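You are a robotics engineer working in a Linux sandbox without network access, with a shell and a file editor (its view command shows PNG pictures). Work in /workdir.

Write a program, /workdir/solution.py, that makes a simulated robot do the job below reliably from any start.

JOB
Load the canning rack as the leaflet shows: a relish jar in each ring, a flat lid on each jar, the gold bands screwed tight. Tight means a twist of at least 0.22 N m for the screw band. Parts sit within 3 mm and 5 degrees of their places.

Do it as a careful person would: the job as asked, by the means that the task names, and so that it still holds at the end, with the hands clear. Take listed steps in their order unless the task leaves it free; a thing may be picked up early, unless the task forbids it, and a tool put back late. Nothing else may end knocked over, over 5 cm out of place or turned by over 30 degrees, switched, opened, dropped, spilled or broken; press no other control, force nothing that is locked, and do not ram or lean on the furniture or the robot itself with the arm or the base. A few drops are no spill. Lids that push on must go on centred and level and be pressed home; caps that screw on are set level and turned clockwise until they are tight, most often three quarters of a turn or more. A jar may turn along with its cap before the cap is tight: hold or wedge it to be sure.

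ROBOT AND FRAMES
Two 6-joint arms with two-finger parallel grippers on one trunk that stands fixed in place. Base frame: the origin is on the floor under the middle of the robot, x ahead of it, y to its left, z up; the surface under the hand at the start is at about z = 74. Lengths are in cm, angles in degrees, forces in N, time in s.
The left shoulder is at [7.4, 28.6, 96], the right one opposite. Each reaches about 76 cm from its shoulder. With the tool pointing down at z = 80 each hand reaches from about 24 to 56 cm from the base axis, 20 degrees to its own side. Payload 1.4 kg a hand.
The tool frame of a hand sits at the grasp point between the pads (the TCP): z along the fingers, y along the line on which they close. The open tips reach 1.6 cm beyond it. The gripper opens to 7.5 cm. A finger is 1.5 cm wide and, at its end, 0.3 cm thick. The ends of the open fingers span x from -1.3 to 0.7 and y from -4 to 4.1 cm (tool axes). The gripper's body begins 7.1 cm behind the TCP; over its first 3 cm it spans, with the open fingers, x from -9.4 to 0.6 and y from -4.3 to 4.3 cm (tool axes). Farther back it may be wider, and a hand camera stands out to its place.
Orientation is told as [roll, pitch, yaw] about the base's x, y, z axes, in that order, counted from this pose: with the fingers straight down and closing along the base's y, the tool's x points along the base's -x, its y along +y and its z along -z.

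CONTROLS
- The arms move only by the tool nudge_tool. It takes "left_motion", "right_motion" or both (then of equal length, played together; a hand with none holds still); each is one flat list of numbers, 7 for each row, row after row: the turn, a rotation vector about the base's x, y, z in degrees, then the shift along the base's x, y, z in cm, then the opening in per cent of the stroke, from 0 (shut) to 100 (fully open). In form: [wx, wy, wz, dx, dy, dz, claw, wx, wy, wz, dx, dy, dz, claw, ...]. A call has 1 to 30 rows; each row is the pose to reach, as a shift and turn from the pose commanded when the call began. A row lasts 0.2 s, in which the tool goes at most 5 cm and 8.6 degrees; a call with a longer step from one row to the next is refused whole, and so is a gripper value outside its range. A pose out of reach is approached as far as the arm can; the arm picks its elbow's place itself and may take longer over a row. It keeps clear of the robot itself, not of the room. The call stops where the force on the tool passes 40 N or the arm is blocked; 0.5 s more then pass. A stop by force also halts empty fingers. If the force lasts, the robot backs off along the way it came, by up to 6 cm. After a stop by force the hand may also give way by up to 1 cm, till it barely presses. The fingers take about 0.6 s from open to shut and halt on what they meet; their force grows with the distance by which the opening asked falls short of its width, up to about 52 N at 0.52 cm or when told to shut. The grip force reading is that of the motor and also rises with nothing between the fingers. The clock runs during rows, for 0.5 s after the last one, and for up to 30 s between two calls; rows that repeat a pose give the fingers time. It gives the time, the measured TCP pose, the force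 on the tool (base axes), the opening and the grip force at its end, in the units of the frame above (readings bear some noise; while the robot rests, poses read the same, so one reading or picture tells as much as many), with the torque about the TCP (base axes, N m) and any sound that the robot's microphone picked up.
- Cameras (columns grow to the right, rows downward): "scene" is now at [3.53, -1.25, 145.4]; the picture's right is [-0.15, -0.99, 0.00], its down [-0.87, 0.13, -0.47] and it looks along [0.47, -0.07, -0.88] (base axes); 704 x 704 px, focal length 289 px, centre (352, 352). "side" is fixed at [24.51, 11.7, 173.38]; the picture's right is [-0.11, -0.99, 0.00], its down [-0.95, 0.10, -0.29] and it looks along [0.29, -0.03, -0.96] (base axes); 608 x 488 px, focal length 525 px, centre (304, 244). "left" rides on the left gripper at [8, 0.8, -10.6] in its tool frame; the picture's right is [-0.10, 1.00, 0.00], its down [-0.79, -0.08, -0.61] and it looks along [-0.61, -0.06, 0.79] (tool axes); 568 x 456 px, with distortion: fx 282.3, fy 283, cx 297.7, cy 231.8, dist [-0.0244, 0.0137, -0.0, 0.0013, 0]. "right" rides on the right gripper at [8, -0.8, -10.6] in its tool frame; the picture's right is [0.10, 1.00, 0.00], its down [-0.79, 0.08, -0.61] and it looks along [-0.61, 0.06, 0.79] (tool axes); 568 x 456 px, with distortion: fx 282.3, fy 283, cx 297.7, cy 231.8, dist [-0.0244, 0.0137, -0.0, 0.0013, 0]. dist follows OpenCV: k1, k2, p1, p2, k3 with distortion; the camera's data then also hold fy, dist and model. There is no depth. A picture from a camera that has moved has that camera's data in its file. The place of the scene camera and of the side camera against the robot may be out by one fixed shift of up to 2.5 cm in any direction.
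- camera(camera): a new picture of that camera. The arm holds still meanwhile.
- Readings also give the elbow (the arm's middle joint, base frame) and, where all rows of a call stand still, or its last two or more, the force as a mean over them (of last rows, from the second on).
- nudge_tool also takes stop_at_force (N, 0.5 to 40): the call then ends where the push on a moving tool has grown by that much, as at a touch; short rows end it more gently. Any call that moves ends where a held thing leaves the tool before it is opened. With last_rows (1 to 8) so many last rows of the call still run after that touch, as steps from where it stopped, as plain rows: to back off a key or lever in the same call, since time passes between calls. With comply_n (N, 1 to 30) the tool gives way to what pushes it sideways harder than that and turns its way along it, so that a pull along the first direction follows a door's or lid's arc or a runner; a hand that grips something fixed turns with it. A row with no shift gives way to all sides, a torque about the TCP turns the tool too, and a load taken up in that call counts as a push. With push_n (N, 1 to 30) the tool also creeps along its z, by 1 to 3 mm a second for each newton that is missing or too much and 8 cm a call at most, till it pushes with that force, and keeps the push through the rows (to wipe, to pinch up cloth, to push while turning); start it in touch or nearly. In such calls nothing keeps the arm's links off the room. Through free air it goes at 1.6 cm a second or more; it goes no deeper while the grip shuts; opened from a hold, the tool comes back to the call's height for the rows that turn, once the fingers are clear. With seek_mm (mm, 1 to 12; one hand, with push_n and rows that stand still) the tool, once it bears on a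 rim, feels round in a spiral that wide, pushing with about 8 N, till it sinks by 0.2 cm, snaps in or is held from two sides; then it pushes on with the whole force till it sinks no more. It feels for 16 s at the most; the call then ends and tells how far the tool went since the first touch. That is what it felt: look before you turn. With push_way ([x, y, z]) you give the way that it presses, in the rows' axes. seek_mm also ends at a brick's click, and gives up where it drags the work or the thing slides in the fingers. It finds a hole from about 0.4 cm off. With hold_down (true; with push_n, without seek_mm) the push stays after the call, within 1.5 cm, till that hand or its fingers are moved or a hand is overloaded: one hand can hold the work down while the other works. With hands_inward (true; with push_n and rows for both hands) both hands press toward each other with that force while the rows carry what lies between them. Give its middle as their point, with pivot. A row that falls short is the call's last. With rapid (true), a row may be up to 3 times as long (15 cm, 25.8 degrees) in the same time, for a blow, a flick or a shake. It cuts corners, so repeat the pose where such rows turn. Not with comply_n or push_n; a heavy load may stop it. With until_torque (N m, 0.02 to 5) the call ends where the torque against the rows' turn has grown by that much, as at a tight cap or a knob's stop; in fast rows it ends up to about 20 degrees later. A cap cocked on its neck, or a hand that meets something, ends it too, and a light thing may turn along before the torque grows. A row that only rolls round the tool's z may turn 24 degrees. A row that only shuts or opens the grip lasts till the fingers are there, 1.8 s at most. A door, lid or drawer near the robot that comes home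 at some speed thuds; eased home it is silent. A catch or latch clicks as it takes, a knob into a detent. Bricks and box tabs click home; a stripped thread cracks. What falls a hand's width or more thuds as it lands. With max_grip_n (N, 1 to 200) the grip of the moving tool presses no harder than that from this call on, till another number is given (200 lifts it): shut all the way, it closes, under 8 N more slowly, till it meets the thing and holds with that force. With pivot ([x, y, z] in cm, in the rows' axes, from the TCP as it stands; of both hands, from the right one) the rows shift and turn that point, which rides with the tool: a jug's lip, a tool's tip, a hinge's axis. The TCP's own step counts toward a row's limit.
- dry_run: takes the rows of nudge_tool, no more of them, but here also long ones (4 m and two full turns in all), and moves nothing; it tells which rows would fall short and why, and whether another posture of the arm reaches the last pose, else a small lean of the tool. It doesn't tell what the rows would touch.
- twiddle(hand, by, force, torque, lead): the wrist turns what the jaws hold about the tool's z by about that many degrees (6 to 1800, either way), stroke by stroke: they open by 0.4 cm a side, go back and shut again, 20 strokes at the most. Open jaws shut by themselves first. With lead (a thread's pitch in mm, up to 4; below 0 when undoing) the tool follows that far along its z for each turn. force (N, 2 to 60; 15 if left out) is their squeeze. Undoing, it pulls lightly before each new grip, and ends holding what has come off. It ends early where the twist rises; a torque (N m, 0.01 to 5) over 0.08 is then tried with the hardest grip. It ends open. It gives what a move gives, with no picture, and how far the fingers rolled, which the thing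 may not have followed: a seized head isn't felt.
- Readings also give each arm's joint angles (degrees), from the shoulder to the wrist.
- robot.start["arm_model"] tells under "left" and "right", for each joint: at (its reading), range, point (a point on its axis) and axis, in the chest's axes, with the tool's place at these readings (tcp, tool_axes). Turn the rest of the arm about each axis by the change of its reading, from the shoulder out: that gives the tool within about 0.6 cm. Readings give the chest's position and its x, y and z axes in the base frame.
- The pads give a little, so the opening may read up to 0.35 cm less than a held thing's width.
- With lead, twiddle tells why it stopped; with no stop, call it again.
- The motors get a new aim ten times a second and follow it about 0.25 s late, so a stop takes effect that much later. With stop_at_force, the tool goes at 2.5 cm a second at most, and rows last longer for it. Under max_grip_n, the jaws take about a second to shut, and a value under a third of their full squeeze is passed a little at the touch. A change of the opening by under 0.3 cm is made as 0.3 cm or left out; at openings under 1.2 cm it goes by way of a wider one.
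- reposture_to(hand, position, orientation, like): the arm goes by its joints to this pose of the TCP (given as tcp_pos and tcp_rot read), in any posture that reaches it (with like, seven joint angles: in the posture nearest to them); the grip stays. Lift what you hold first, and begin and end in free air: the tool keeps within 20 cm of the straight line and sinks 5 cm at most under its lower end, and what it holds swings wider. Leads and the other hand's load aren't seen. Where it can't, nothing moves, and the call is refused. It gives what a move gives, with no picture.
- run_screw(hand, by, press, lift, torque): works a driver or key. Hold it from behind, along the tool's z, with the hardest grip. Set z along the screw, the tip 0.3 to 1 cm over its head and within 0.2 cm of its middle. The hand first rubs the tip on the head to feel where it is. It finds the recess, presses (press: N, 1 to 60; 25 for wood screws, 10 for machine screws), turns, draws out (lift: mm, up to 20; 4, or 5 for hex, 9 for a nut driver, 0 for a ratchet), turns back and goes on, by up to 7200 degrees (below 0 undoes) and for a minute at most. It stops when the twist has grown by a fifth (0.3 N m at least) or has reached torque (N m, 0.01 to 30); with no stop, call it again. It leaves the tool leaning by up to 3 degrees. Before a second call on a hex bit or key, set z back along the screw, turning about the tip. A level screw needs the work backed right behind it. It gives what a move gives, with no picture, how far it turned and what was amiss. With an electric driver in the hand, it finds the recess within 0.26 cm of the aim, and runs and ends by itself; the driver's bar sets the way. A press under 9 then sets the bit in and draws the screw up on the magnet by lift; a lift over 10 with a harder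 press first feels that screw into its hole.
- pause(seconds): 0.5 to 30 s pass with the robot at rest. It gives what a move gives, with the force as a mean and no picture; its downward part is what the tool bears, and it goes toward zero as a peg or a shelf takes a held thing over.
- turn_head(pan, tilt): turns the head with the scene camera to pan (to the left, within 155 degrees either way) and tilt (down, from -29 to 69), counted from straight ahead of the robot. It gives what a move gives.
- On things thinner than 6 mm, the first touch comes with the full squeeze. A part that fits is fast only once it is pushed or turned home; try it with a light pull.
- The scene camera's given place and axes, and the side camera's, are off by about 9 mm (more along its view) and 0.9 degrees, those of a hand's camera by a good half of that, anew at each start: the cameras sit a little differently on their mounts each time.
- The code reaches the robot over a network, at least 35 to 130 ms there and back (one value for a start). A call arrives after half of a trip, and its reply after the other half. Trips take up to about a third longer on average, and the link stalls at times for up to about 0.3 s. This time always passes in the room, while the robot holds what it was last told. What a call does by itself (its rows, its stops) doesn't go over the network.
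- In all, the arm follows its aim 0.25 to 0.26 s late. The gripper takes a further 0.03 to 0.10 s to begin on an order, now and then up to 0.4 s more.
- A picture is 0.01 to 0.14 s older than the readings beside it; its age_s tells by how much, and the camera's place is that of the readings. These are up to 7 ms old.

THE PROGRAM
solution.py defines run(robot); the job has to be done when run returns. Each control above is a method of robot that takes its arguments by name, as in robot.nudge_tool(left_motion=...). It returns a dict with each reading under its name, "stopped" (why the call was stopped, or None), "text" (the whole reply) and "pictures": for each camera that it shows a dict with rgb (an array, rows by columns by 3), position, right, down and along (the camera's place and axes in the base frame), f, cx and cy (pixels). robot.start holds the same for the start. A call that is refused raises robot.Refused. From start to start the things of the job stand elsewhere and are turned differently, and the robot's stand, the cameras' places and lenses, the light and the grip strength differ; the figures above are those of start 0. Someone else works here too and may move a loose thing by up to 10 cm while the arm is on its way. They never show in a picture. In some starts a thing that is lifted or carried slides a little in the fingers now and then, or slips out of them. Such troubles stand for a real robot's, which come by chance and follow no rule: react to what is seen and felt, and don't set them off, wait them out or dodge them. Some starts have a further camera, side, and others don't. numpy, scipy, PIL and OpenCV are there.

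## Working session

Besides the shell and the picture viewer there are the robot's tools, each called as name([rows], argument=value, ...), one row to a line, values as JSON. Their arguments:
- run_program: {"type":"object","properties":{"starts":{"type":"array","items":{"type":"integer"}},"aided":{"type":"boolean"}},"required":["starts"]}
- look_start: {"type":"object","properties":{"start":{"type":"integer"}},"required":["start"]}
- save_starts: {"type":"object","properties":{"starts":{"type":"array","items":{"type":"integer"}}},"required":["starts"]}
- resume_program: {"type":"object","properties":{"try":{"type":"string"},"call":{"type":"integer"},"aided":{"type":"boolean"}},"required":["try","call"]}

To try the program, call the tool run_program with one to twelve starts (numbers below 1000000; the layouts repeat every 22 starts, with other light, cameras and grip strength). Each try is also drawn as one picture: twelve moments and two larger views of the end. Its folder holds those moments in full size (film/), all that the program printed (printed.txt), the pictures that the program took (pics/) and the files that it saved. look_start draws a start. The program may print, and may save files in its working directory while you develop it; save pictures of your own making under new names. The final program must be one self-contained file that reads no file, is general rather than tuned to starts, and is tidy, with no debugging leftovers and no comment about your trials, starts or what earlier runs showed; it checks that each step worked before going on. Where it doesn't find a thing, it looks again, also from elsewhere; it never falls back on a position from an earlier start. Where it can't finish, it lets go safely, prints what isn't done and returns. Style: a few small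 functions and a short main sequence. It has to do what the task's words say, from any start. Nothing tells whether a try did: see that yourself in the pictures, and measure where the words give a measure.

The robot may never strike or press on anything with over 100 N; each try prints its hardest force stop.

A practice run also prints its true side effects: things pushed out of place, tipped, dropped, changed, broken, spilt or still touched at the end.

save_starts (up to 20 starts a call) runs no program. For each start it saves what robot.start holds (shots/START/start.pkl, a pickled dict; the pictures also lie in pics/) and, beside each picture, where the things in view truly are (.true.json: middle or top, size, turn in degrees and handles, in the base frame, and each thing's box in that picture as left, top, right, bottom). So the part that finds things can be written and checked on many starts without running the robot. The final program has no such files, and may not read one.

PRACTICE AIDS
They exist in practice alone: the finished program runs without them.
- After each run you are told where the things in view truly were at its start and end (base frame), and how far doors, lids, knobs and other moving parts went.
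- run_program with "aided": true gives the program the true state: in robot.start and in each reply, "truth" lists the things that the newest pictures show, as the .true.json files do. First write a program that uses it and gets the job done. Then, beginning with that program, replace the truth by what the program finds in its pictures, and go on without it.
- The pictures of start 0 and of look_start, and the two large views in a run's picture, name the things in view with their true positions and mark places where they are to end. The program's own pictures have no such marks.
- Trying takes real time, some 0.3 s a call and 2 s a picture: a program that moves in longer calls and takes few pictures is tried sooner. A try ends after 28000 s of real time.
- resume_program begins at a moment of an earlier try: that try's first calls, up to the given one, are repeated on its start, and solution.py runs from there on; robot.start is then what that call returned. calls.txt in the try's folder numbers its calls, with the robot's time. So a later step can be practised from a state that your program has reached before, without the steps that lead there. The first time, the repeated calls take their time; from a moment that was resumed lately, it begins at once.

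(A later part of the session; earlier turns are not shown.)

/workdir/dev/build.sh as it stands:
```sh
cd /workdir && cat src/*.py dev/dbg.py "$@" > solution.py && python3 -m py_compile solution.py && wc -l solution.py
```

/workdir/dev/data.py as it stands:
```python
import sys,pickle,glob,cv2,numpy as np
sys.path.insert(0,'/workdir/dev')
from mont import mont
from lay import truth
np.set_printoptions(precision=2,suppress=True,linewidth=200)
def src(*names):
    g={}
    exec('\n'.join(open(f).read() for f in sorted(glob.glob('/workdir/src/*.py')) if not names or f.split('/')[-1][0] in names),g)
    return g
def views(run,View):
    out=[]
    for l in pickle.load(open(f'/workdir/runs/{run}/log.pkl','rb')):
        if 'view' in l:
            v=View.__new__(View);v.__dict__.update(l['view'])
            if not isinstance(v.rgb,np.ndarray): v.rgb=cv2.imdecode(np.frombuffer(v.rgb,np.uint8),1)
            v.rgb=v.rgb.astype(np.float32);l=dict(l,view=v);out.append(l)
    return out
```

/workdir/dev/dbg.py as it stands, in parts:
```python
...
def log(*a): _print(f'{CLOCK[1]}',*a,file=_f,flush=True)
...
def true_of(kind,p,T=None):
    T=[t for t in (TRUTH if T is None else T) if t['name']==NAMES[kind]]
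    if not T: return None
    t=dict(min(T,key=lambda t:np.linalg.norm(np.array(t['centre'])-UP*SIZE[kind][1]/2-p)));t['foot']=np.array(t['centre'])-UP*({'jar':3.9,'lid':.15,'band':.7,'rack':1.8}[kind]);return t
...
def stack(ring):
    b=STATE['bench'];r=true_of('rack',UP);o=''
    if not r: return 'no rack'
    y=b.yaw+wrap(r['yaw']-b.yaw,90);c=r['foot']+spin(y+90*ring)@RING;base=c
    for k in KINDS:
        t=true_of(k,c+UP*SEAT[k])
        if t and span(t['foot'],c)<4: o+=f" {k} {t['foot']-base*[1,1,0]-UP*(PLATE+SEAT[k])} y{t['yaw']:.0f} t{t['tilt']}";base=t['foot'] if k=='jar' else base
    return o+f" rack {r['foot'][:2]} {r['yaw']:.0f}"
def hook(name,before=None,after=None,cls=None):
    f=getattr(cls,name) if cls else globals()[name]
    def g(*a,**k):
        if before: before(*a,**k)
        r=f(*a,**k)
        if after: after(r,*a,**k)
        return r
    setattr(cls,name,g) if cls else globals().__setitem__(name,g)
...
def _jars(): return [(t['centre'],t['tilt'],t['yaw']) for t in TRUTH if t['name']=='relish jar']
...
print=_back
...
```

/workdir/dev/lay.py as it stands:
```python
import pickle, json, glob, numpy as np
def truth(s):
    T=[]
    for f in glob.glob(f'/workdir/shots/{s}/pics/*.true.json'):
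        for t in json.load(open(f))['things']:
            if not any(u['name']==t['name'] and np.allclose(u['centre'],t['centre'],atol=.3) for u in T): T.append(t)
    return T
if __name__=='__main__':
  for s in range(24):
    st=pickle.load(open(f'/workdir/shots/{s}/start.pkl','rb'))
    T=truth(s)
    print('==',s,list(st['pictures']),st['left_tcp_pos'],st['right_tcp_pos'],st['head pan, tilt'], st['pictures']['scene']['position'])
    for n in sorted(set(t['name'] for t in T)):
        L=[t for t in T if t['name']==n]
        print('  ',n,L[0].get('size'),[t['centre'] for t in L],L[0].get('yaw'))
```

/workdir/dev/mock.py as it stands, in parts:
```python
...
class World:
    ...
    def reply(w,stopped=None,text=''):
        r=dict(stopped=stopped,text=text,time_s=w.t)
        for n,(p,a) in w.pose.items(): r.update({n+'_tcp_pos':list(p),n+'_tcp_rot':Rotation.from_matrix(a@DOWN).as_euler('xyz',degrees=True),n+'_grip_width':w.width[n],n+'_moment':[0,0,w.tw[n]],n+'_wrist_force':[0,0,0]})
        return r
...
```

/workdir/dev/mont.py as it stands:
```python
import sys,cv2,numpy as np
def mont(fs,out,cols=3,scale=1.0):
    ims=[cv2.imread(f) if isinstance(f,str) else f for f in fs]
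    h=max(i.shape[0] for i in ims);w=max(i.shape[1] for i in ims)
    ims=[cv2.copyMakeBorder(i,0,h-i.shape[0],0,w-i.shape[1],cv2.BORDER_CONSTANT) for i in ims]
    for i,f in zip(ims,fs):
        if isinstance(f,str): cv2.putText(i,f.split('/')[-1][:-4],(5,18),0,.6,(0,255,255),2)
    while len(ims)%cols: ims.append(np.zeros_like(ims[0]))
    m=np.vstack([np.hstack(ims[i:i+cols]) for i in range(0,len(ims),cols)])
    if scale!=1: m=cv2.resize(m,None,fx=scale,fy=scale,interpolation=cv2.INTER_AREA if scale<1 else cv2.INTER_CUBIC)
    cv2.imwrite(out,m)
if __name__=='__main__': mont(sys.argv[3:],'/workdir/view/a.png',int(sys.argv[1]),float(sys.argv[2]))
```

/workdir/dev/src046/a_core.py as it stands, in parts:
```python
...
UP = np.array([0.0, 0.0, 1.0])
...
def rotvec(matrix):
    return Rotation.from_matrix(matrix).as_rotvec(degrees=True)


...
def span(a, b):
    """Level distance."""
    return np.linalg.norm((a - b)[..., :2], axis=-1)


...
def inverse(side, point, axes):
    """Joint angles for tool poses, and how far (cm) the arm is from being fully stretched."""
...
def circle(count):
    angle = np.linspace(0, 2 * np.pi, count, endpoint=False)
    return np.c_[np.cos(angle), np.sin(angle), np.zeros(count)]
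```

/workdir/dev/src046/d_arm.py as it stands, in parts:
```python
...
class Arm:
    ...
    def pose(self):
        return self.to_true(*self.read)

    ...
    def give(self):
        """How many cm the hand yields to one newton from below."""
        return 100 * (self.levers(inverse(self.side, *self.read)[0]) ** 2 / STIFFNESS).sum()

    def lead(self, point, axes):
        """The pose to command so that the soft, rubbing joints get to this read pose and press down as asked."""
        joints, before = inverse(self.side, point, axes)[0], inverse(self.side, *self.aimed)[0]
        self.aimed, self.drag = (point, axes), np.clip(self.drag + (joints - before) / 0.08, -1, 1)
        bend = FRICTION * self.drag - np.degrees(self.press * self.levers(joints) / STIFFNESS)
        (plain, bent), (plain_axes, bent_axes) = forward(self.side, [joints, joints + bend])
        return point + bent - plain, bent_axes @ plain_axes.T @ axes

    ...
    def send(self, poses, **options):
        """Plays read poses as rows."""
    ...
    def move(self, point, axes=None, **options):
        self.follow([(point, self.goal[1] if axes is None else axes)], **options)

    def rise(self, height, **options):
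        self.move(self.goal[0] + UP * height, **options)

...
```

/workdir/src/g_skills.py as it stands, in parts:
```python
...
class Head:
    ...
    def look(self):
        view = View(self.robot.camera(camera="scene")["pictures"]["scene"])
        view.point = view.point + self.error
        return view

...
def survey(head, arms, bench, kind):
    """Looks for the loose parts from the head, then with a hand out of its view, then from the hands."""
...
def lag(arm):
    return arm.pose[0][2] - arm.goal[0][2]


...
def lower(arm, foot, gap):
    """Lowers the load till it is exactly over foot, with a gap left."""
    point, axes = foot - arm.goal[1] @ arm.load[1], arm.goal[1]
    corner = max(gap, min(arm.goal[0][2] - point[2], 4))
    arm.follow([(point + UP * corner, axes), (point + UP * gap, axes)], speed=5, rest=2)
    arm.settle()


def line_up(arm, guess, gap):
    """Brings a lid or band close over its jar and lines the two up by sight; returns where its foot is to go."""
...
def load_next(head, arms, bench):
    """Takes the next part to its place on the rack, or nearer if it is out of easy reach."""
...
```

```bash
cd /workdir; grep -a "EXP\|TROUBLE\|NEXT band" runs/047*/out.txt | cut -c10-230 | sed 's/  */ /g'; grep -a "note" runs/047_start100/out.txt | head -4
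```

```text
start100/out.txt:33 TROUBLE something holds the left hand back @ ['work', 'load_next', 'pick_up', 'settle']
start102/out.txt:84 NEXT band [ 61.02 -29.92 74. ] r p45 h0 c1.2 ring 2
start102/out.txt:103 EXP sA ok r0.18 t7 [ 0. 0.1 -0. ] y57 t0 band [0.1 0. 1.7] y36 t1 => [-0.1 0. -0. ] y57 t1 band [0. 0. 0.5] y36 t1 [-0.21 -0.75]
start102/out.txt:118 EXP sB ok r0.06 t5 [ 0.1 0.1 -0. ] y56 t0 band [0.1 0.1 1.9] y36 t0 => [ 0. 0. -0.] y56 t0 band [0. 0. 0.7] y36 t1 [-0.59]
start102/out.txt:204 EXP sC FAIL r0.48 t96 [ 0. 0. -0.] y56 t0 band [0.2 0.1 1.9] y36 t0 => [ 0. 0.1 -0. ] y51 t0 band [ 0.1 -0.6 1.2] y36 t1 [-0.13 -0.12 -0.09 -0.13 -0.11 -0.11 -0.14 -0.11 -0.14]
start102/out.txt:222 EXP sD ok r0.00 t4 [ 0. 0.1 -0. ] y51 t0 band [0.1 0.1 1.9] y36 t1 => [ 0. 0. -0.] y51 t0 band [0. 0. 0.5] y36 t1 [-0.81]
start102/out.txt:239 EXP sA ok r0.06 t4 [ 0.1 0. -0. ] y51 t0 band [0.1 0.1 1.9] y35 t1 => [ 0. 0. -0.] y51 t0 band [-0.1 0. 0.7] y35 t0 [-0.55]
start102/out.txt:259 EXP sB ok r0.36 t20 [ 0. 0. -0.] y51 t0 band [0. 0.1 1.8] y36 t1 => [ 0. 0. -0.] y45 t0 band [0. 0. 0.7] y35 t0 [-0.01 -0.05 -0.06 -0.65]
start102/out.txt:287 EXP sC ok r0.16 t20 [ 0.1 0.1 -0. ] y45 t0 band [0.1 0.1 1.9] y36 t1 => [-0.1 0. -0. ] y43 t0 band [-0.1 0. 0.8] y36 t0 [-0.24 -0.23 -0.15 -0.33 -0.18 -0.19 -0.53]
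start102/out.txt:306 EXP sD ok r0.15 t9 [-0.1 0. -0. ] y43 t0 band [0.1 0.1 1.9] y36 t0 => [ 0. 0. -0.] y43 t0 band [0. 0. 0.8] y36 t0 [-0.08 -0.5 ]
start102/out.txt:329 EXP sA ok r0.54 t22 [ 0. 0. -0.] y43 t0 band [-0.2 0. 1.9] y36 t0 => [ 0. 0.1 -0. ] y39 t0 band [-0.1 0. 0.7] y36 t0 [-0.11 -0.11 -0.1 -0.1 -0.61]
start102/out.txt:360 EXP sB FAIL r0.76 t47 [ 0. 0. -0.] y39 t0 band [-0.2 0. 1.9] y36 t0 => [-0.1 -0.9 0.2] y35 t8 band [-0.2 -0.8 1.1] y35 t1 [-0.11 -0.12 -0.11 -0.22 -0.22 -0.19 -0.21 -0.19]
start102/out.txt:407 EXP sC ok r0.48 t55 [ 0. -0.9 0.1] y34 t8 band [-0.2 0.1 1.9] y36 t1 => [ 0. 0.1 -0. ] y39 t1 band [0. 0. 0.5] y36 t1 [-0.13 -0.11 -0.11 -0.1 -0.08 -0.11 -0.12 -0.12 -0.77]
start102/out.txt:437 EXP sD FAIL r0.60 t49 [ 0.1 0. -0. ] y38 t0 band [-0.1 -0.1 1.9] y36 t0 => [-0.4 -0.3 0.1] y35 t6 band [-0.4 -0.4 1.1] y35 t0 [-0.06 -0.05 -0.23 -0.18 -0.16]
start102/out.txt:458 EXP sA ok r0.66 t27 [-0.4 -0.3 0.1] y35 t5 band [-0.1 -0.2 1.8] y36 t0 => [ 0.1 0. -0. ] y36 t1 band [0.1 0. 0.5] y36 t1 [ 0.1 0.1 0.09 0.09 -0.23 -0.79]
start102/out.txt:492 EXP sB FAIL r0.76 t47 [ 0.1 0.1 -0. ] y36 t0 band [-0.1 -0.1 1.8] y36 t1 => [ 0.1 -0.6 0.1] y35 t6 band [-0.1 -0.6 1.1] y35 t0 [-0.12 -0.12 -0.1 -0.09 -0.1 -0.23 -0.22 -0.22]
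start102/out.txt:571 EXP sC FAIL r0.48 t96 [ 0.1 -0.6 0.1] y35 t6 band [ 0. -0.1 1.9] y36 t1 => [2. 0.9 0.2] y34 t0 band [ 0.4 -0.5 1.4] y35 t1 [0.05 0.04 0.06 0.06 0.05 0.04 0.04 0.06 0.05]
start102/out.txt:593 EXP sD FAIL r0.60 t49 [2. 0.9 0.2] y34 t0 band [-0.1 -0.1 1.8] y36 t1 => [2.2 1.3 0.2] y34 t1 band [ 0.4 -0.6 1.4] y35 t1 [0.07 0.06 0.08 0.06 0.09]
start107/out.txt:64 NEXT band [ 41.99 -24.87 74. ] r p20 h8 c0.0 ring 1
start107/out.txt:89 EXP sA FAIL r0.90 t39 [ 0. 0. -0.] y-76 t0 band [0.3 0. 1.6] y94 t0 => [ 0.1 0.1 -0. ] y-78 t0 band [0.7 0. 1.2] y93 t0 [ 0.04 0.03 0.03 0.05 0.03 0.02 -0. 0.03]
start107/out.txt:115 EXP sB FAIL r0.76 t47 [ 0. 0.1 -0. ] y-78 t0 band [0.3 0.1 1.6] y93 t1 => [0.5 0. 0.1] y-85 t5 band [0.5 0. 1.2] y93 t1 [ 0.05 0.06 0.06 0.05 0.05 0.06 -0.01 -0.09]
start107/out.txt:149 EXP sC ok r0.32 t37 [ 0.3 -0.1 0.1] y-86 t3 band [0.2 0.1 1.8] y94 t0 => [-0.1 0. -0. ] y-88 t0 band [0. 0.1 0.6] y93 t1 [-0.13 -0.16 -0.04 -0.02 -0.04 -0.01 -0.04 0.01 -0.63]
start107/out.txt:168 EXP sD ok r0.30 t21 [ 0. 0.1 -0. ] y-88 t0 band [0.3 0.2 1.7] y93 t0 => [ 0. 0. -0.] y-90 t1 band [0. 0. 0.6] y93 t1 [ 0.02 -0.04 -0.68]
start107/out.txt:183 EXP sA FAIL r0.90 t38 [ 0. 0. -0.] y-90 t0 band [0.3 0.2 1.7] y93 t0 => [ 0. -0.1 -0. ] y-92 t0 band [0.3 0. 1.2] y93 t1 [-0.01 -0.01 0. -0.02 -0.02 0. -0. -0.02]
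start107/out.txt:208 EXP sB FAIL r0.76 t47 [ 0. 0. -0.] y-92 t0 band [0.3 0.1 1.9] y93 t1 => [-0.2 0.4 0.1] y-101 t6 band [-0.2 0.3 1.1] y93 t0 [-0.04 -0.05 -0.06 -0.05 -0.06 -0.17 -0.21 -0.17]
start107/out.txt:288 EXP sC FAIL r0.48 t96 [-0.2 0.4 0.1] y-101 t5 band [0.2 0.1 1.7] y93 t1 => [ 0.1 0.1 -0. ] y-100 t0 band [ 0.4 -0.3 1.2] y92 t1 [ 0. 0.04 0.02 0.04 0.05 0.01 0.03 -0. -0.02]
start107/out.txt:306 EXP sD ok r0.45 t35 [ 0.1 0.1 -0. ] y-100 t0 band [0. 0.4 1.8] y92 t1 => [ 0. 0. -0.] y-106 t1 band [0.1 0. 0.6] y92 t1 [ 0.04 0.05 0.07 -0.61]
start107/out.txt:318 EXP sA ok r0.06 t4 [-0.1 0. -0. ] y-106 t0 band [-0.1 -0.1 1.7] y92 t0 => [ 0. 0.1 -0. ] y-106 t0 band [0. 0.1 0.5] y93 t1 [-0.76]
start107/out.txt:332 EXP sB ok r0.06 t5 [ 0. 0. -0.] y-106 t0 band [0. 0.1 1.7] y92 t0 => [-0.1 0. -0. ] y-107 t0 band [0. 0. 0.7] y92 t0 [-0.53]
start107/out.txt:342 EXP sC ok r0.00 t4 [-0.1 0. -0. ] y-107 t0 band [ 0. -0.1 1.7] y92 t0 => [-0.1 0. -0. ] y-108 t0 band [0. 0. 0.5] y92 t0 [-0.72]
start107/out.txt:355 EXP sD ok r0.00 t4 [-0.1 -0.1 -0. ] y-108 t0 band [0. 0. 1.8] y92 t0 => [-0.1 -0.1 -0. ] y-107 t0 band [-0.1 0. 0.5] y92 t0 [-0.7]
start107/out.txt:366 EXP sA ok r0.18 t7 [ 0. 0. -0.] y-107 t0 band [0.1 0. 1.7] y92 t0 => [ 0.1 -0.1 -0. ] y-107 t1 band [0. 0. 0.5] y93 t1 [-0.18 -0.68]
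start107/out.txt:379 EXP sB ok r0.06 t5 [ 0. 0. -0.] y-108 t0 band [0.1 0. 1.7] y92 t0 => [-0.1 -0.1 -0. ] y-109 t0 band [-0.1 -0.1 0.7] y92 t0 [-0.55]
start107/out.txt:396 EXP sC ok r0.16 t10 [-0.1 -0.1 -0. ] y-109 t0 band [-0.1 -0.1 1.7] y92 t1 => [ 0. 0. -0.] y-109 t0 band [-0.1 -0.1 0.8] y92 t1 [-0.03 -0.02 -0.52]
start107/out.txt:407 EXP sD ok r0.00 t4 [-0.1 -0.1 -0. ] y-109 t0 band [ 0.1 -0.1 1.6] y92 t1 => [ 0. -0.1 -0. ] y-109 t1 band [0. 0. 0.5] y92 t1 [-0.65]
start56/out.txt:33 TROUBLE something holds the left hand back @ ['work', 'load_next', 'pick_up', 'settle']
start94/out.txt:96 NEXT band [ 28.95 -30.6 74. ] r p30 h-81 c1.5 ring 0
start94/out.txt:126 EXP sA ok r0.30 t10 [ 0. 0. -0.] y4 t0 band [0. 0.2 1.8] y24 t2 => [ 0. 0. -0.] y3 t1 band [0. 0. 0.6] y24 t1 [ 0.04 -0.42 -0.73]
start94/out.txt:160 EXP sB ok r0.66 t39 [ 0. -0.1 -0. ] y3 t0 band [0.2 0.2 1.7] y24 t2 => [ 0. -0.2 -0. ] y-5 t1 band [ 0. -0.1 0.6] y24 t1 [ 0.03 -0.01 -0. 0.01 -0.19 -0.43 -0.72]
start94/out.txt:190 EXP sC ok r0.32 t24 [ 0. 0. -0.] y-5 t0 band [-0.1 0.2 1.9] y24 t2 => [ 0. 0.1 -0. ] y-2 t0 band [0. 0. 0.7] y24 t1 [-0.03 -0.04 -0.04 -0.05 -0.03 -0.03 -0.05 -0.45 -0.64]
start94/out.txt:213 EXP sD ok r0.45 t35 [ 0. 0.1 -0. ] y-2 t0 band [-0.1 0.4 1.9] y24 t1 => [ 0. -0.1 -0. ] y-12 t0 band [0. 0. 0.5] y24 t0 [-0.04 -0.05 -0.03 -0.78]
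start94/out.txt:228 EXP sA FAIL r0.90 t38 [-0.1 -0.1 -0. ] y-12 t0 band [-0.1 0.2 2. ] y24 t1 => [ 0.1 0. -0. ] y-20 t0 band [-0.4 0. 1.2] y24 t0 [-0.12 -0.12 -0.14 -0.13 -0.12 -0.11 -0.12 -0.14]
start94/out.txt:241 EXP sB ok r0.06 t5 [ 0.1 0. -0. ] y-20 t0 band [-0.1 0.1 1.9] y24 t0 => [ 0. 0.1 -0. ] y-20 t0 band [0. 0. 0.6] y24 t1 [-0.69]
start94/out.txt:330 EXP sC FAIL r0.48 t91 [ 0. 0.1 -0. ] y-20 t0 band [-0.2 0.3 1.9] y24 t0 => [ 0. 0. -0.] y-15 t0 band [-0.2 0.1 1.2] y24 t0 [-0.14 -0.14 -0.14 -0.14 -0.12 -0.13 -0.13 -0.14 -0.13]
start94/out.txt:354 EXP sD ok r0.60 t49 [ 0. 0. -0.] y-15 t0 band [-0.2 0.4 1.7] y24 t0 => [ 0. 0.1 -0. ] y-20 t1 band [0. 0.1 0.5] y24 t1 [-0.07 -0.09 -0.07 -0.07 -0.71]
start94/out.txt:376 EXP sA FAIL r0.90 t38 [ 0.1 0. -0. ] y-20 t0 band [-0.3 0.1 1.7] y24 t0 => [ 0. 0.1 -0. ] y-48 t0 band [-0.4 -0.1 1.2] y24 t0 [-0.17 -0.17 -0.16 -0.15 -0.14 -0.15 -0.13 -0.15]
start94/out.txt:403 EXP sB FAIL r0.76 t46 [ 0. 0.1 -0. ] y-48 t0 band [-0.3 0.2 1.7] y24 t0 => [-0.1 0.1 -0. ] y-64 t0 band [-0.4 0.2 1.2] y24 t0 [-0.1 -0.12 -0.11 -0.12 -0.1 -0.13 -0.13 -0.12]
start94/out.txt:449 EXP sC ok r0.48 t53 [-0.1 0. -0. ] y-64 t0 band [-0.1 0. 1.7] y24 t0 => [ 0. 0. -0.] y-57 t0 band [-0.1 0. 0.8] y24 t0 [-0.11 -0.11 -0.14 -0.15 -0.11 -0.09 -0.11 -0.09 -0.59]
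start94/out.txt:466 EXP sD ok r0.60 t48 [ 0. 0.1 -0. ] y-57 t0 band [-0.2 0.2 1.8] y24 t1 => [ 0. 0.1 -0. ] y-65 t0 band [0. 0. 0.7] y24 t0 [-0.1 -0.1 -0.07 -0.07 -0.68]
start94/out.txt:479 EXP sA ok r0.18 t7 [ 0. 0.1 -0. ] y-65 t0 band [0. 0.1 1.9] y24 t1 => [-0.1 0. -0. ] y-66 t0 band [-0.1 -0.1 0.8] y24 t0 [-0.26 -0.55]
start94/out.txt:501 EXP sB ok r0.56 t32 [-0.1 0. -0. ] y-66 t0 band [-0.1 0.1 1.9] y24 t1 => [ 0. 0. -0.] y-73 t0 band [-0.1 0. 0.9] y24 t1 [-0.14 -0.12 -0.13 -0.12 -0.14 -0.49]
start94/out.txt:585 EXP sC FAIL r0.48 t91 [ 0. 0. -0.] y-73 t0 band [-0.1 0.1 1.8] y24 t1 => [ 0.2 0. -0. ] y-62 t0 band [-0.3 -0.5 1.2] y24 t1 [-0.14 -0.16 -0.16 -0.13 -0.15 -0.14 -0.15 -0.13 -0.16]
start94/out.txt:618 EXP sD FAIL r0.60 t49 [ 0.1 0. -0. ] y-61 t0 band [ 0. -0.1 1.8] y25 t1 => [-0.1 0. -0. ] y-68 t1 band [ 0.3 -0.5 1.3] y24 t1 [-0.19 -0.18 -0.25 -0.22 -0.1 ]
start95/out.txt:50 TROUBLE the lid is not where it was @ ['work', 'load_next', 'find_again']
start95/out.txt:64 TROUBLE the lid is not where it was @ ['work', 'load_next', 'find_again']
start95/out.txt:97 NEXT band [44.66 11.67 73.99] l p20 h-25 c0.0 ring 2
start95/out.txt:102 TROUBLE the band is not where it was @ ['work', 'load_next', 'find_again']
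start95/out.txt:111 NEXT band [48. 1.24 74. ] l p20 h-34 c0.0 ring 2
start95/out.txt:116 TROUBLE the band is not where it was @ ['work', 'load_next', 'find_again']
start95/out.txt:125 NEXT band [57.76 32.33 74. ] l p40 h73 c2.7 ring 2
start95/out.txt:155 EXP sA FAIL r0.90 t38 [ 0. -0.1 -0. ] y19 t0 band [0.4 0.2 1.7] y12 t0 => [ 0.1 0. -0. ] y20 t0 band [0.6 0.2 1.3] y12 t0 [0.05 0.05 0.04 0.03 0.06 0.03 0.03 0.07]
start95/out.txt:180 EXP sB FAIL r0.76 t46 [ 0.1 0. -0. ] y20 t0 band [0.4 0.1 1.6] y12 t0 => [ 0.1 0. -0. ] y20 t0 band [0.7 0.1 1.3] y12 t1 [0.03 0.03 0.04 0.07 0.05 0.05 0.05 0.05]
start95/out.txt:201 EXP sC ok r0.16 t12 [ 0.1 0. -0. ] y20 t0 band [0.5 0.1 1.7] y12 t0 => [ 0. 0. -0.] y19 t1 band [0. 0. 0.6] y12 t1 [-0.01 -0.02 -0.02 -0.7 ]
start95/out.txt:224 EXP sD FAIL r0.60 t49 [ 0.1 0. -0. ] y19 t0 band [0.5 0.2 1.6] y12 t0 => [ 0.1 0.1 -0. ] y13 t0 band [ 0.9 -0.1 1.3] y12 t1 [0.07 0.06 0.07 0.05 0.11]
start95/out.txt:242 EXP sA FAIL r0.90 t38 [ 0. 0.1 -0. ] y12 t0 band [0.2 0.4 1.8] y12 t0 => [ 0. 0. -0.] y12 t0 band [0.4 0.5 1.2] y12 t1 [0.03 0.02 0.03 0.05 0.05 0.05 0.06 0.05]
start95/out.txt:260 EXP sB ok r0.46 t26 [ 0. 0. -0.] y12 t0 band [0.2 0.3 1.8] y12 t0 => [ 0. 0.1 -0. ] y14 t0 band [0. 0.1 0.7] y12 t1 [-0.03 -0.02 -0.01 -0.02 -0.56]
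start95/out.txt:305 EXP sC ok r0.32 t46 [ 0. 0. -0.] y14 t0 band [0.2 0.2 1.7] y12 t1 => [ 0. 0.1 -0. ] y16 t1 band [0.1 0. 0.6] y13 t1 [-0.08 -0.09 -0.02 -0.01 0.02 0.03 0.06 -0.02 -0.68]
start95/out.txt:320 EXP sD ok r0.30 t20 [-0.1 0. -0. ] y16 t0 band [0.1 0.2 1.7] y12 t1 => [ 0. 0.1 -0. ] y12 t1 band [0. 0.1 0.6] y12 t1 [ 0.01 0.02 -0.63]
start95/out.txt:335 EXP sA ok r0.06 t4 [ 0. 0. -0.] y12 t0 band [0.1 0.1 1.7] y13 t0 => [ 0. 0. -0.] y11 t1 band [0. 0. 0.5] y13 t1 [-0.63]
start95/out.txt:353 EXP sB ok r0.16 t9 [-0.1 0. -0. ] y11 t0 band [0. 0.1 1.8] y13 t0 => [ 0. 0.1 -0. ] y12 t0 band [0. 0.1 0.7] y13 t1 [-0.4 -0.49]
start95/out.txt:365 EXP sC ok r0.00 t4 [ 0. 0.1 -0. ] y12 t0 band [0.1 0.2 1.7] y12 t0 => [ 0. 0.1 -0. ] y13 t1 band [0. 0.1 0.5] y12 t1 [-0.69]
start95/out.txt:386 EXP sD FAIL r0.60 t49 [ 0. 0. -0.] y13 t0 band [0. 0.2 1.7] y12 t0 => [ 0.1 0. -0. ] y10 t0 band [-0.3 0.1 1.3] y12 t0 [0.06 0.07 0.07 0.05 0.07]
start95/out.txt:406 EXP sA FAIL r0.90 t38 [-0.1 0.1 -0. ] y10 t0 band [ 0.1 -0.1 1.7] y13 t1 => [ 0. 0. -0.] y10 t0 band [ 0.5 -0.1 1.2] y12 t0 [0.05 0.05 0.03 0.03 0.03 0.02 0.02 0.02]
start95/out.txt:418 EXP sB ok r0.06 t5 [ 0. 0. -0.] y10 t0 band [0.1 0.1 1.7] y13 t0 => [ 0. 0. -0.] y10 t0 band [0. 0. 0.7] y13 t1 [-0.6]
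start95/out.txt:435 EXP sC ok r0.16 t9 [ 0. 0. -0.] y10 t0 band [ 0.1 -0.2 1.7] y13 t1 => [ 0. 0. -0.] y10 t1 band [0. 0. 0.6] y13 t1 [-0.04 -0.02 -0.7 ]
start95/out.txt:447 EXP sD ok r0.15 t9 [ 0.1 0. -0. ] y10 t0 band [0.1 0. 1.6] y13 t1 => [ 0. -0.1 -0. ] y10 t1 band [0.1 0. 0.5] y13 t1 [ 0.1 -0.61]
29  note#12  j(79,13)1.1 j(58,21)0.8 j(54,31)0.5 j(61,35)0.4 l(25,-3)1.1 l(31,-9)1.2 l(25,-15)1.3 l(19,-9)1.1 b(29,-26)1.8 b(38,-16)1.5 b(51,-21)1.7 b(55,-32)1.8 [4, 4, 4]
32  note#13  j(80,14)1.0 [1, 1, 1]
42  note#15  j(63,21)0.8 l(25,-3)1.1 b(29,-26)1.8 [1, 1, 1]
45  note#16  j(63,21)0.8 [1, 1, 1]
```

```bash
cd /workdir; grep -l "seek_mm" dev/*.py dev/*/*.py runs/*/*.py 2>/dev/null | head; ls runs/047_start95 runs/010* | head -20; grep -a -i -m3 "felt round\|since the first touch\|spiral" runs/0[012]*/out.txt runs/0[012]*/printed.txt 2>/dev/null | cut -c1-330 | head -20; sed -n 8,24p runs/047_start100/out.txt | cut -c1-250;  sed -n 8,24p runs/047_start56/out.txt | cut -c1-250
```

```text
dev/x1.py
runs/027_start0/solution.py
runs/028_start7/solution.py
runs/010_start1:
calls.txt
film
film.png
log.pkl
out.txt
pics
printed.txt
solution.py
st.pkl

runs/047_start95:
calls.txt
film
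film.png
lags.pkl
log.pkl
out.txt
pics
printed.txt
runs/027_start0/out.txt:440   spiral#57 z84.53 miss[-0.27 -0.21  0.19]  jar [ 0.03 -0.17  0.  ] y-139 t0 lid [ 0.1  0.  -0. ] y-87 t0 band [0.5 0.1 1.2] y-149 t0 rack [48.4 -1.1] -157
runs/027_start0/out.txt:454    !! None the right tool went since the first touch: [0.11, 0.35, -0.29]
33    far [ 1.09 -0.38  4.87] [-0.61 -4.59  0.14] slack 4.39 [-7.0, 0.3, 7.9] [0. 0. 0.] [([80.3, 13.3, 77.9], 0, -71.0)]
33    lag [ 1.09 -0.38  4.87] None {'speed': 18, 'rest': 2}
33 TROUBLE something holds the left hand back @ ['work', 'load_next', 'pick_up', 'settle']
35    far [-0.02 -0.16  0.27] [0.12 0.08 0.19] slack 4.34 [-1.9, 0.9, 1.6] [0. 0. 0.] [([80.3, 13.3, 77.9], 0, -71.0)]
36    far [-0.02 -0.16  0.28] [0.12 0.08 0.19] slack 4.34 [-2.1, 0.2, 1.2] [0. 0. 0.] [([80.3, 13.3, 77.9], 0, -71.0)]
37    far [ 0.09 -0.2   3.67] [0.16 0.27 0.09] slack 3.89 [-0.1, 0.1, -1.8] [0. 0. 0.] [([80.3, 13.3, 77.9], 0, -71.0)]
40    sight#14 True err [-0.22  0.54 -0.02] 0.7
40   rings [0, 4, 4, 4] [0.13 0.07 0.1 ] [0.16 0.   0.11] [0.05 0.02 0.08] [ 0.06 -0.12 -0.05]
42  note#15  j(63,21)0.8 l(25,-3)1.1 b(29,-26)1.8 [1, 1, 1]
42 RECOVERED [0, 4, 4, 4]
42 STEP [0, 4, 4, 4]
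42 NEXT jar [62.97 20.88 74.  ] l p25 h-9 c0.8 ring 0
45  note#16  j(63,21)0.8 [1, 1, 1]
45  plan l p30 h-9 c0.5 -> l p30 h-26 c4.4
47    fit#17 jar moved [-0.03  0.27  0.01] s0.39 err [-0.4   0.96  0.01] t0
50    shut w5.76 trim[0. 0. 0.]
54    sight#20 True err [-0.13  0.53 -0.  ] 0.8
33    far [ 0.93 -0.3   4.97] [-0.87 -4.11 -0.29] slack 4.44 [-7.2, 0.8, 8.9] [0. 0. 0.] [([80.3, 13.3, 77.9], 0, -71.0)]
33    lag [ 0.93 -0.3   4.97] None {'speed': 18, 'rest': 2}
33 TROUBLE something holds the left hand back @ ['work', 'load_next', 'pick_up', 'settle']
35    far [-0.   -0.21  0.4 ] [-0.19  0.02 -0.17] slack 4.39 [0.3, 0.1, -0.1] [0. 0. 0.] [([80.3, 13.3, 77.9], 0, -71.0)]
36    far [-0.01 -0.21  0.4 ] [-0.17  0.01 -0.08] slack 4.39 [-0.3, 0.6, 0.4] [0. 0. 0.] [([80.3, 13.3, 77.9], 0, -71.0)]
37    far [-0.07 -0.16  3.77] [-0.1   0.4  -0.08] slack 4.07 [-1.3, 0.0, -1.4] [0. 0. 0.] [([80.3, 13.3, 77.9], 0, -71.0)]
40    sight#14 True err [-0.3   0.6  -0.03] 0.8
40   rings [0, 4, 4, 4] [0.17 0.07 0.11] [ 0.18 -0.    0.1 ] [0.1  0.08 0.11] [ 0.04 -0.13  0.05]
42  note#15  j(62,21)1.2 l(25,-14)1.6 b(30,-26)2.0 [1, 1, 1]
42 RECOVERED [0, 4, 4, 4]
42 STEP [0, 4, 4, 4]
42 NEXT jar [62.48 20.99 74.  ] l p25 h-9 c0.4 ring 0
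45  note#16  j(63,21)1.0 [1, 1, 1]
45  plan l p25 h-9 c0.8 -> l p25 h-26 c4.1
47    fit#17 jar moved [-0.11  0.24  0.07] s0.53 err [-0.47  1.18  0.08] t0
51    shut w5.76 trim[0.07 0.07 0.01]
56    sight#20 True err [-0.22  0.6   0.01] 0.9
```

```bash
cd /workdir; python3 - <<'E'
import sys;sys.path.insert(0,'dev')
from data import *
for r,n in (('046_start95',44),('046_start107',0),('046_start102',26)):
    L=pickle.load(open(f'runs/{r}/lags.pkl','rb'));k=0
    idx=[i for i,l in enumerate(L) if l[1]=='band' and l[5].get('speed')==1.5]
    print(r)
    for i in idx[:14]:
        print('  pre',L[i-1][3],'goal step',L[i][2]-L[i-1][2],'land',L[i][3],'press',L[i+1][3],'next',L[i+2][3],'F',L[i][6],L[i+1][6])
E
```

```text
046_start95
  pre [0.14 0.   0.17] goal step [ 0.02 -0.04 -0.56] land [0.08 0.07 0.13] press [0.06 0.09 0.14] next [0.07 0.12 0.1 ] F [0.7, 0.5, 1.6] [-0.2, -0.8, 5.4]
  pre [-0.01  0.05  0.13] goal step [ 0.01  0.03 -0.53] land [ 0.21 -0.02  0.04] press [0.19 0.05 0.01] next [0.18 0.06 0.  ] F [-0.1, 0.1, -0.7] [1.2, -0.2, 5.2]
  pre [-0.   -0.03  0.01] goal step [ 0.    0.03 -0.59] land [ 0.1  -0.08  0.08] press [ 0.09 -0.12  0.09] next [ 0.09 -0.06  0.07] F [-0.8, 0.0, 1.6] [-0.5, -0.2, 3.8]
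  pre [-0.05 -0.06 -0.12] goal step [ 0.01  0.01 -0.54] land [ 0.13 -0.05  0.17] press [ 0.1  -0.04  0.08] next [ 0.11 -0.09  0.06] F [0.0, -0.5, 0.8] [-0.8, -0.9, 2.3]
  pre [ 0.06  0.05 -0.01] goal step [ 0.13  0.05 -0.46] land [-0.02 -0.01 -0.11] press [-0.07 -0.12 -0.09] next [-0.05 -0.04 -0.1 ] F [-0.1, -0.3, 1.1] [-0.8, -0.8, 4.2]
  pre [ 0.1  -0.05  0.08] goal step [-0.03 -0.06 -0.48] land [0.07 0.03 0.12] press [0.07 0.01 0.07] next [0.07 0.05 0.07] F [0.3, -0.6, 0.2] [0.6, 0.1, 4.6]
  pre [ 0.06 -0.06  0.04] goal step [-0.   -0.03 -0.47] land [-0.12 -0.1   0.07] press [-0.13 -0.1   0.07] next [-0.09 -0.12  0.05] F [-1.2, 0.7, -0.1] [2.4, -0.8, 5.7]
  pre [-0.01  0.02  0.  ] goal step [-0.02 -0.04 -0.51] land [0.3  0.01 0.19] press [0.27 0.09 0.04] next [0.26 0.04 0.03] F [-0.1, 0.1, 0.6] [-1.8, 0.3, 3.0]
  pre [-0.03  0.08 -0.14] goal step [-0.02 -0.07 -0.53] land [0.07 0.03 0.09] press [0.05 0.05 0.08] next [0.07 0.06 0.08] F [-0.1, 0.4, 1.4] [0.9, -0.5, 5.3]
  pre [ 0.1  -0.05  0.12] goal step [-0.04 -0.07 -0.35] land [-0.02  0.01  0.12] press [-0.05  0.01 -0.  ] next [-0.04  0.01 -0.  ] F [1.0, 0.2, 0.1] [0.6, -0.6, 3.2]
  pre [ 0.03 -0.12  0.12] goal step [-0.01  0.1  -0.52] land [0.26 0.08 0.16] press [0.24 0.03 0.11] next [0.19 0.08 0.1 ] F [3.9, -1.1, 1.2] [0.8, 0.5, 3.1]
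  pre [ 0.12 -0.05  0.07] goal step [-0.01  0.04 -0.49] land [-0.01  0.12  0.06] press [-0.03  0.07  0.04] next [-0.01  0.03  0.03] F [1.6, -1.3, 2.5] [-1.1, -0.3, 5.3]
  pre [-0.02 -0.08 -0.01] goal step [-0.    0.01 -0.5 ] land [-0.02 -0.08  0.1 ] press [-0.05 -0.08  0.03] next [-0.04 -0.24  0.03] F [0.5, -0.4, 1.6] [-0.1, -1.1, 4.6]
  pre [-0.04  0.06  0.04] goal step [ 0.02 -0.09 -0.52] land [-0.04  0.01  0.04] press [-0.05 -0.01  0.03] next [-0.04 -0.06  0.03] F [1.2, 0.8, 2.0] [0.5, -0.3, 5.2]
046_start107
  pre [ 0.03  0.06 -0.1 ] goal step [ 0.   -0.   -0.52] land [-0.04  0.07 -0.03] press [-0.23 -0.09 -0.73] next [-0.22 -0.19 -0.12] F [4.9, 0.4, 1.0] [1.2, 0.2, -0.4]
  pre [0.03 0.06 0.21] goal step [ 0.08  0.06 -0.53] land [-0.03 -0.02 -0.07] press [-0.24 -0.2  -0.7 ] next [-0.18 -0.12 -0.17] F [0.2, 0.0, 0.2] [0.3, 0.1, -0.1]
  pre [0.03 0.1  0.18] goal step [ 0.   -0.06 -0.57] land [ 0.02 -0.09  0.01] press [-0.12 -0.19 -0.45] next [-0.25 -0.07 -0.69] F [0.7, 0.5, -0.1] [-2.1, -0.8, -0.3]
  pre [0.06 0.16 0.12] goal step [ 0.13 -0.02 -0.5 ] land [0.09 0.06 0.23] press [-0.01  0.1   0.05] next [-0.06  0.14  0.05] F [-1.8, -0.1, 0.5] [-0.5, -0.4, 2.4]
  pre [-0.18 -0.03 -0.09] goal step [ 0.01 -0.06 -0.43] land [0.14 0.08 0.02] press [ 0.11  0.1  -0.04] next [ 0.04  0.15 -0.05] F [1.2, 0.5, -0.4] [0.2, 0.6, 2.4]
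  pre [0.08 0.02 0.1 ] goal step [-0.01  0.03 -0.51] land [0.13 0.07 0.01] press [ 0.15  0.02 -0.01] next [ 0.09  0.03 -0.01] F [-1.7, -0.4, 0.7] [-1.5, 0.1, 2.7]
  pre [ 0.03 -0.01 -0.18] goal step [ 0.1  -0.07 -0.46] land [0.05 0.09 0.1 ] press [-0.05  0.03 -0.12] next [-0.05  0.06 -0.12] F [-1.6, -0.2, 0.8] [1.8, 0.8, 4.2]
  pre [ 0.    0.14 -0.06] goal step [-0.05  0.09 -0.55] land [0.12 0.06 0.15] press [ 0.18 -0.06  0.06] next [ 0.14 -0.01  0.05] F [0.1, 0.1, 0.9] [1.4, 0.5, 3.7]
  pre [ 0.1  -0.    0.13] goal step [-0.02 -0.01 -0.49] land [0.13 0.11 0.14] press [ 0.07  0.04 -0.03] next [-0.    0.12 -0.04] F [-0.5, -0.3, 0.0] [0.4, -0.3, 2.9]
  pre [-0.18  0.01 -0.32] goal step [ 0.07 -0.06 -0.42] land [0.17 0.02 0.12] press [ 0.11  0.04 -0.07] next [ 0.07  0.06 -0.06] F [-1.7, -0.3, 0.3] [0.3, -0.7, 2.5]
  pre [-0.07 -0.11  0.  ] goal step [-0.03 -0.02 -0.46] land [0.04 0.09 0.16] press [-0.12 -0.18 -0.73] next [-0.14 -0.18 -0.02] F [0.9, 0.3, 0.6] [0.6, 0.5, 0.8]
046_start102
  pre [-0.05 -0.13  0.01] goal step [ 0.05  0.01 -0.5 ] land [-0.01  0.02 -0.04] press [-0.08  0.03 -0.3 ] next [-0.07 -0.   -0.32] F [0.3, -0.4, 0.3] [0.0, 0.5, 1.1]
  pre [0.03 0.07 0.02] goal step [ 0.    0.   -0.51] land [ 0.09 -0.02  0.13] press [ 0.03  0.07 -0.03] next [-0.04  0.05  0.01] F [-2.8, 1.4, 0.7] [-0.9, 0.4, 0.7]
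  pre [ 0.06  0.12 -0.24] goal step [ 0.02  0.   -0.5 ] land [ 0.08 -0.    0.39] press [-0.14  0.14  0.01] next [-0.02  0.01 -0.01] F [0.6, -0.6, 1.3] [0.0, 0.0, 0.4]
  pre [-0.09  0.02  0.11] goal step [ 0.01  0.01 -0.5 ] land [ 0.02 -0.01  0.33] press [-0.14  0.02  0.02] next [-0.01  0.06  0.03] F [0.5, 1.0, 0.3] [0.9, -1.4, 0.9]
  pre [ 0.01  0.03 -0.1 ] goal step [ 0.01 -0.   -0.5 ] land [ 0.02  0.06 -0.15] press [-0.01  0.07 -0.17] next [ 0.09 -0.05 -0.18] F [1.3, -0.7, 0.4] [1.8, -0.1, 1.4]
  pre [ 0.11 -0.1   0.26] goal step [-0.03 -0.   -0.49] land [0.12 0.04 0.03] press [-0.03  0.03 -0.02] next [-0.    0.07 -0.02] F [5.4, -4.5, 1.0] [0.5, 0.2, 1.7]
  pre [ 0.01 -0.2   0.02] goal step [ 0.18 -0.01 -0.46] land [0.   0.02 0.06] press [0.04 0.02 0.04] next [ 0.12 -0.05  0.1 ] F [-2.4, 1.0, 1.3] [0.8, -1.0, 3.3]
  pre [-0.04 -0.03  0.07] goal step [-0.    0.04 -0.56] land [0.06 0.09 0.19] press [-0.21 -0.21 -0.7 ] next [-0.19 -0.23 -0.1 ] F [-0.5, -0.2, 0.4] [-0.8, -0.6, -1.2]
  pre [ 0.05  0.01 -0.03] goal step [-0.02  0.03 -0.5 ] land [ 0.12 -0.03  0.11] press [ 0.03 -0.01 -0.04] next [-0.09  0.05 -0.06] F [4.6, 3.8, 0.9] [2.8, 1.9, 2.7]
```

```bash
cd /workdir/dev; cat > x5.py <<'E'

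_work=work;_sb=start_band
def work(head,arms,b):
    r=true_of('rack',UP)['foot']
    if 'mode' not in STATE:
        at=lambda x,y:span(r,np.array([x,y,0]))<.5
        STATE['mode']=1 if at(44.3,4.9) else 2 if at(49.6,16.7) else 3
        for x,y,ring in((38.5,35,2),(53.3,5.5,2),(48.1,-5.4,1),(47.6,-1.7,0)):
            if at(x,y): STATE['mode']=4;b.held=[4]*4;b.held[ring]=0
        STATE['far']=STATE['mode']==1
    if STATE['mode']==3: survey(head,arms,b,'jar');raise SystemError('done')
    while min(b.held)<STATE['mode']: load_next(head,arms,b)
    raise SystemError('done')
def _far(r,a,*x,**k):
    if STATE.get('far') and a.goal[0][0]>70: log('   far',a.pose[0]-a.goal[0],rotvec(a.pose[1]@a.goal[1].T),'slack',inverse(a.side,*a.read)[1].round(2),a.reply[a.name+'_wrist_force'],a.trim[:3],[j for j in _jars() if j[0][0]>70])
hook('send',after=_far,cls=Arm)
hook('approach',after=lambda r,p,f:STATE.get('far') and f[0]>70 and p.arm.look())
hook('grasp',after=lambda r,p,f:STATE.get('far') and f[0]>70 and p.arm.look())
def ramp(arm,r,turns,n):
    point,axes=arm.aimed;g=arm.give();N=turns*n;rows=[];lags=[]
    for k in range(N+3):
        arm.press=np.interp(k,[0,N],[-.15,.95])/g
        rows.append(arm.lead(point+circle(n)[k%n]*np.interp(k,[0,2,N*.75,N],[0,r,r,0]),axes))
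    for k in range(0,len(rows),27): arm.send(rows[k:k+27]);lags.append(lag(arm))
    return lags
def start_band(arm,guess):
    for off in circle(5)*.17:
        for s in((.4,9,8),(.65,9,10),(.4,5,8)):
            foot=line_up(arm,guess,1.75)+off;lower(arm,foot,1.75);t=CLOCK[0];st=stack(STATE['ring'])
            arm.move(foot+UP*1.25-arm.goal[1]@arm.load[1],speed=1.5,press=-.2/arm.give())
            lags=ramp(arm,*s)
            log('EXP',s,'ok' if lag(arm)<-.45 else 'FAIL',f't{CLOCK[0]-t:.0f}',st.split('lid')[1].split('rack')[0],'=>',stack(STATE['ring']).split('lid')[1].split('rack')[0],np.array(lags))
            arm.rise(.8,speed=2)
    raise SystemError('done')
E
cd ..; sh dev/build.sh dev/x5.py; python3 dev/lint.py | head -1
```

```text
1767 solution.py
unused ['run']
```

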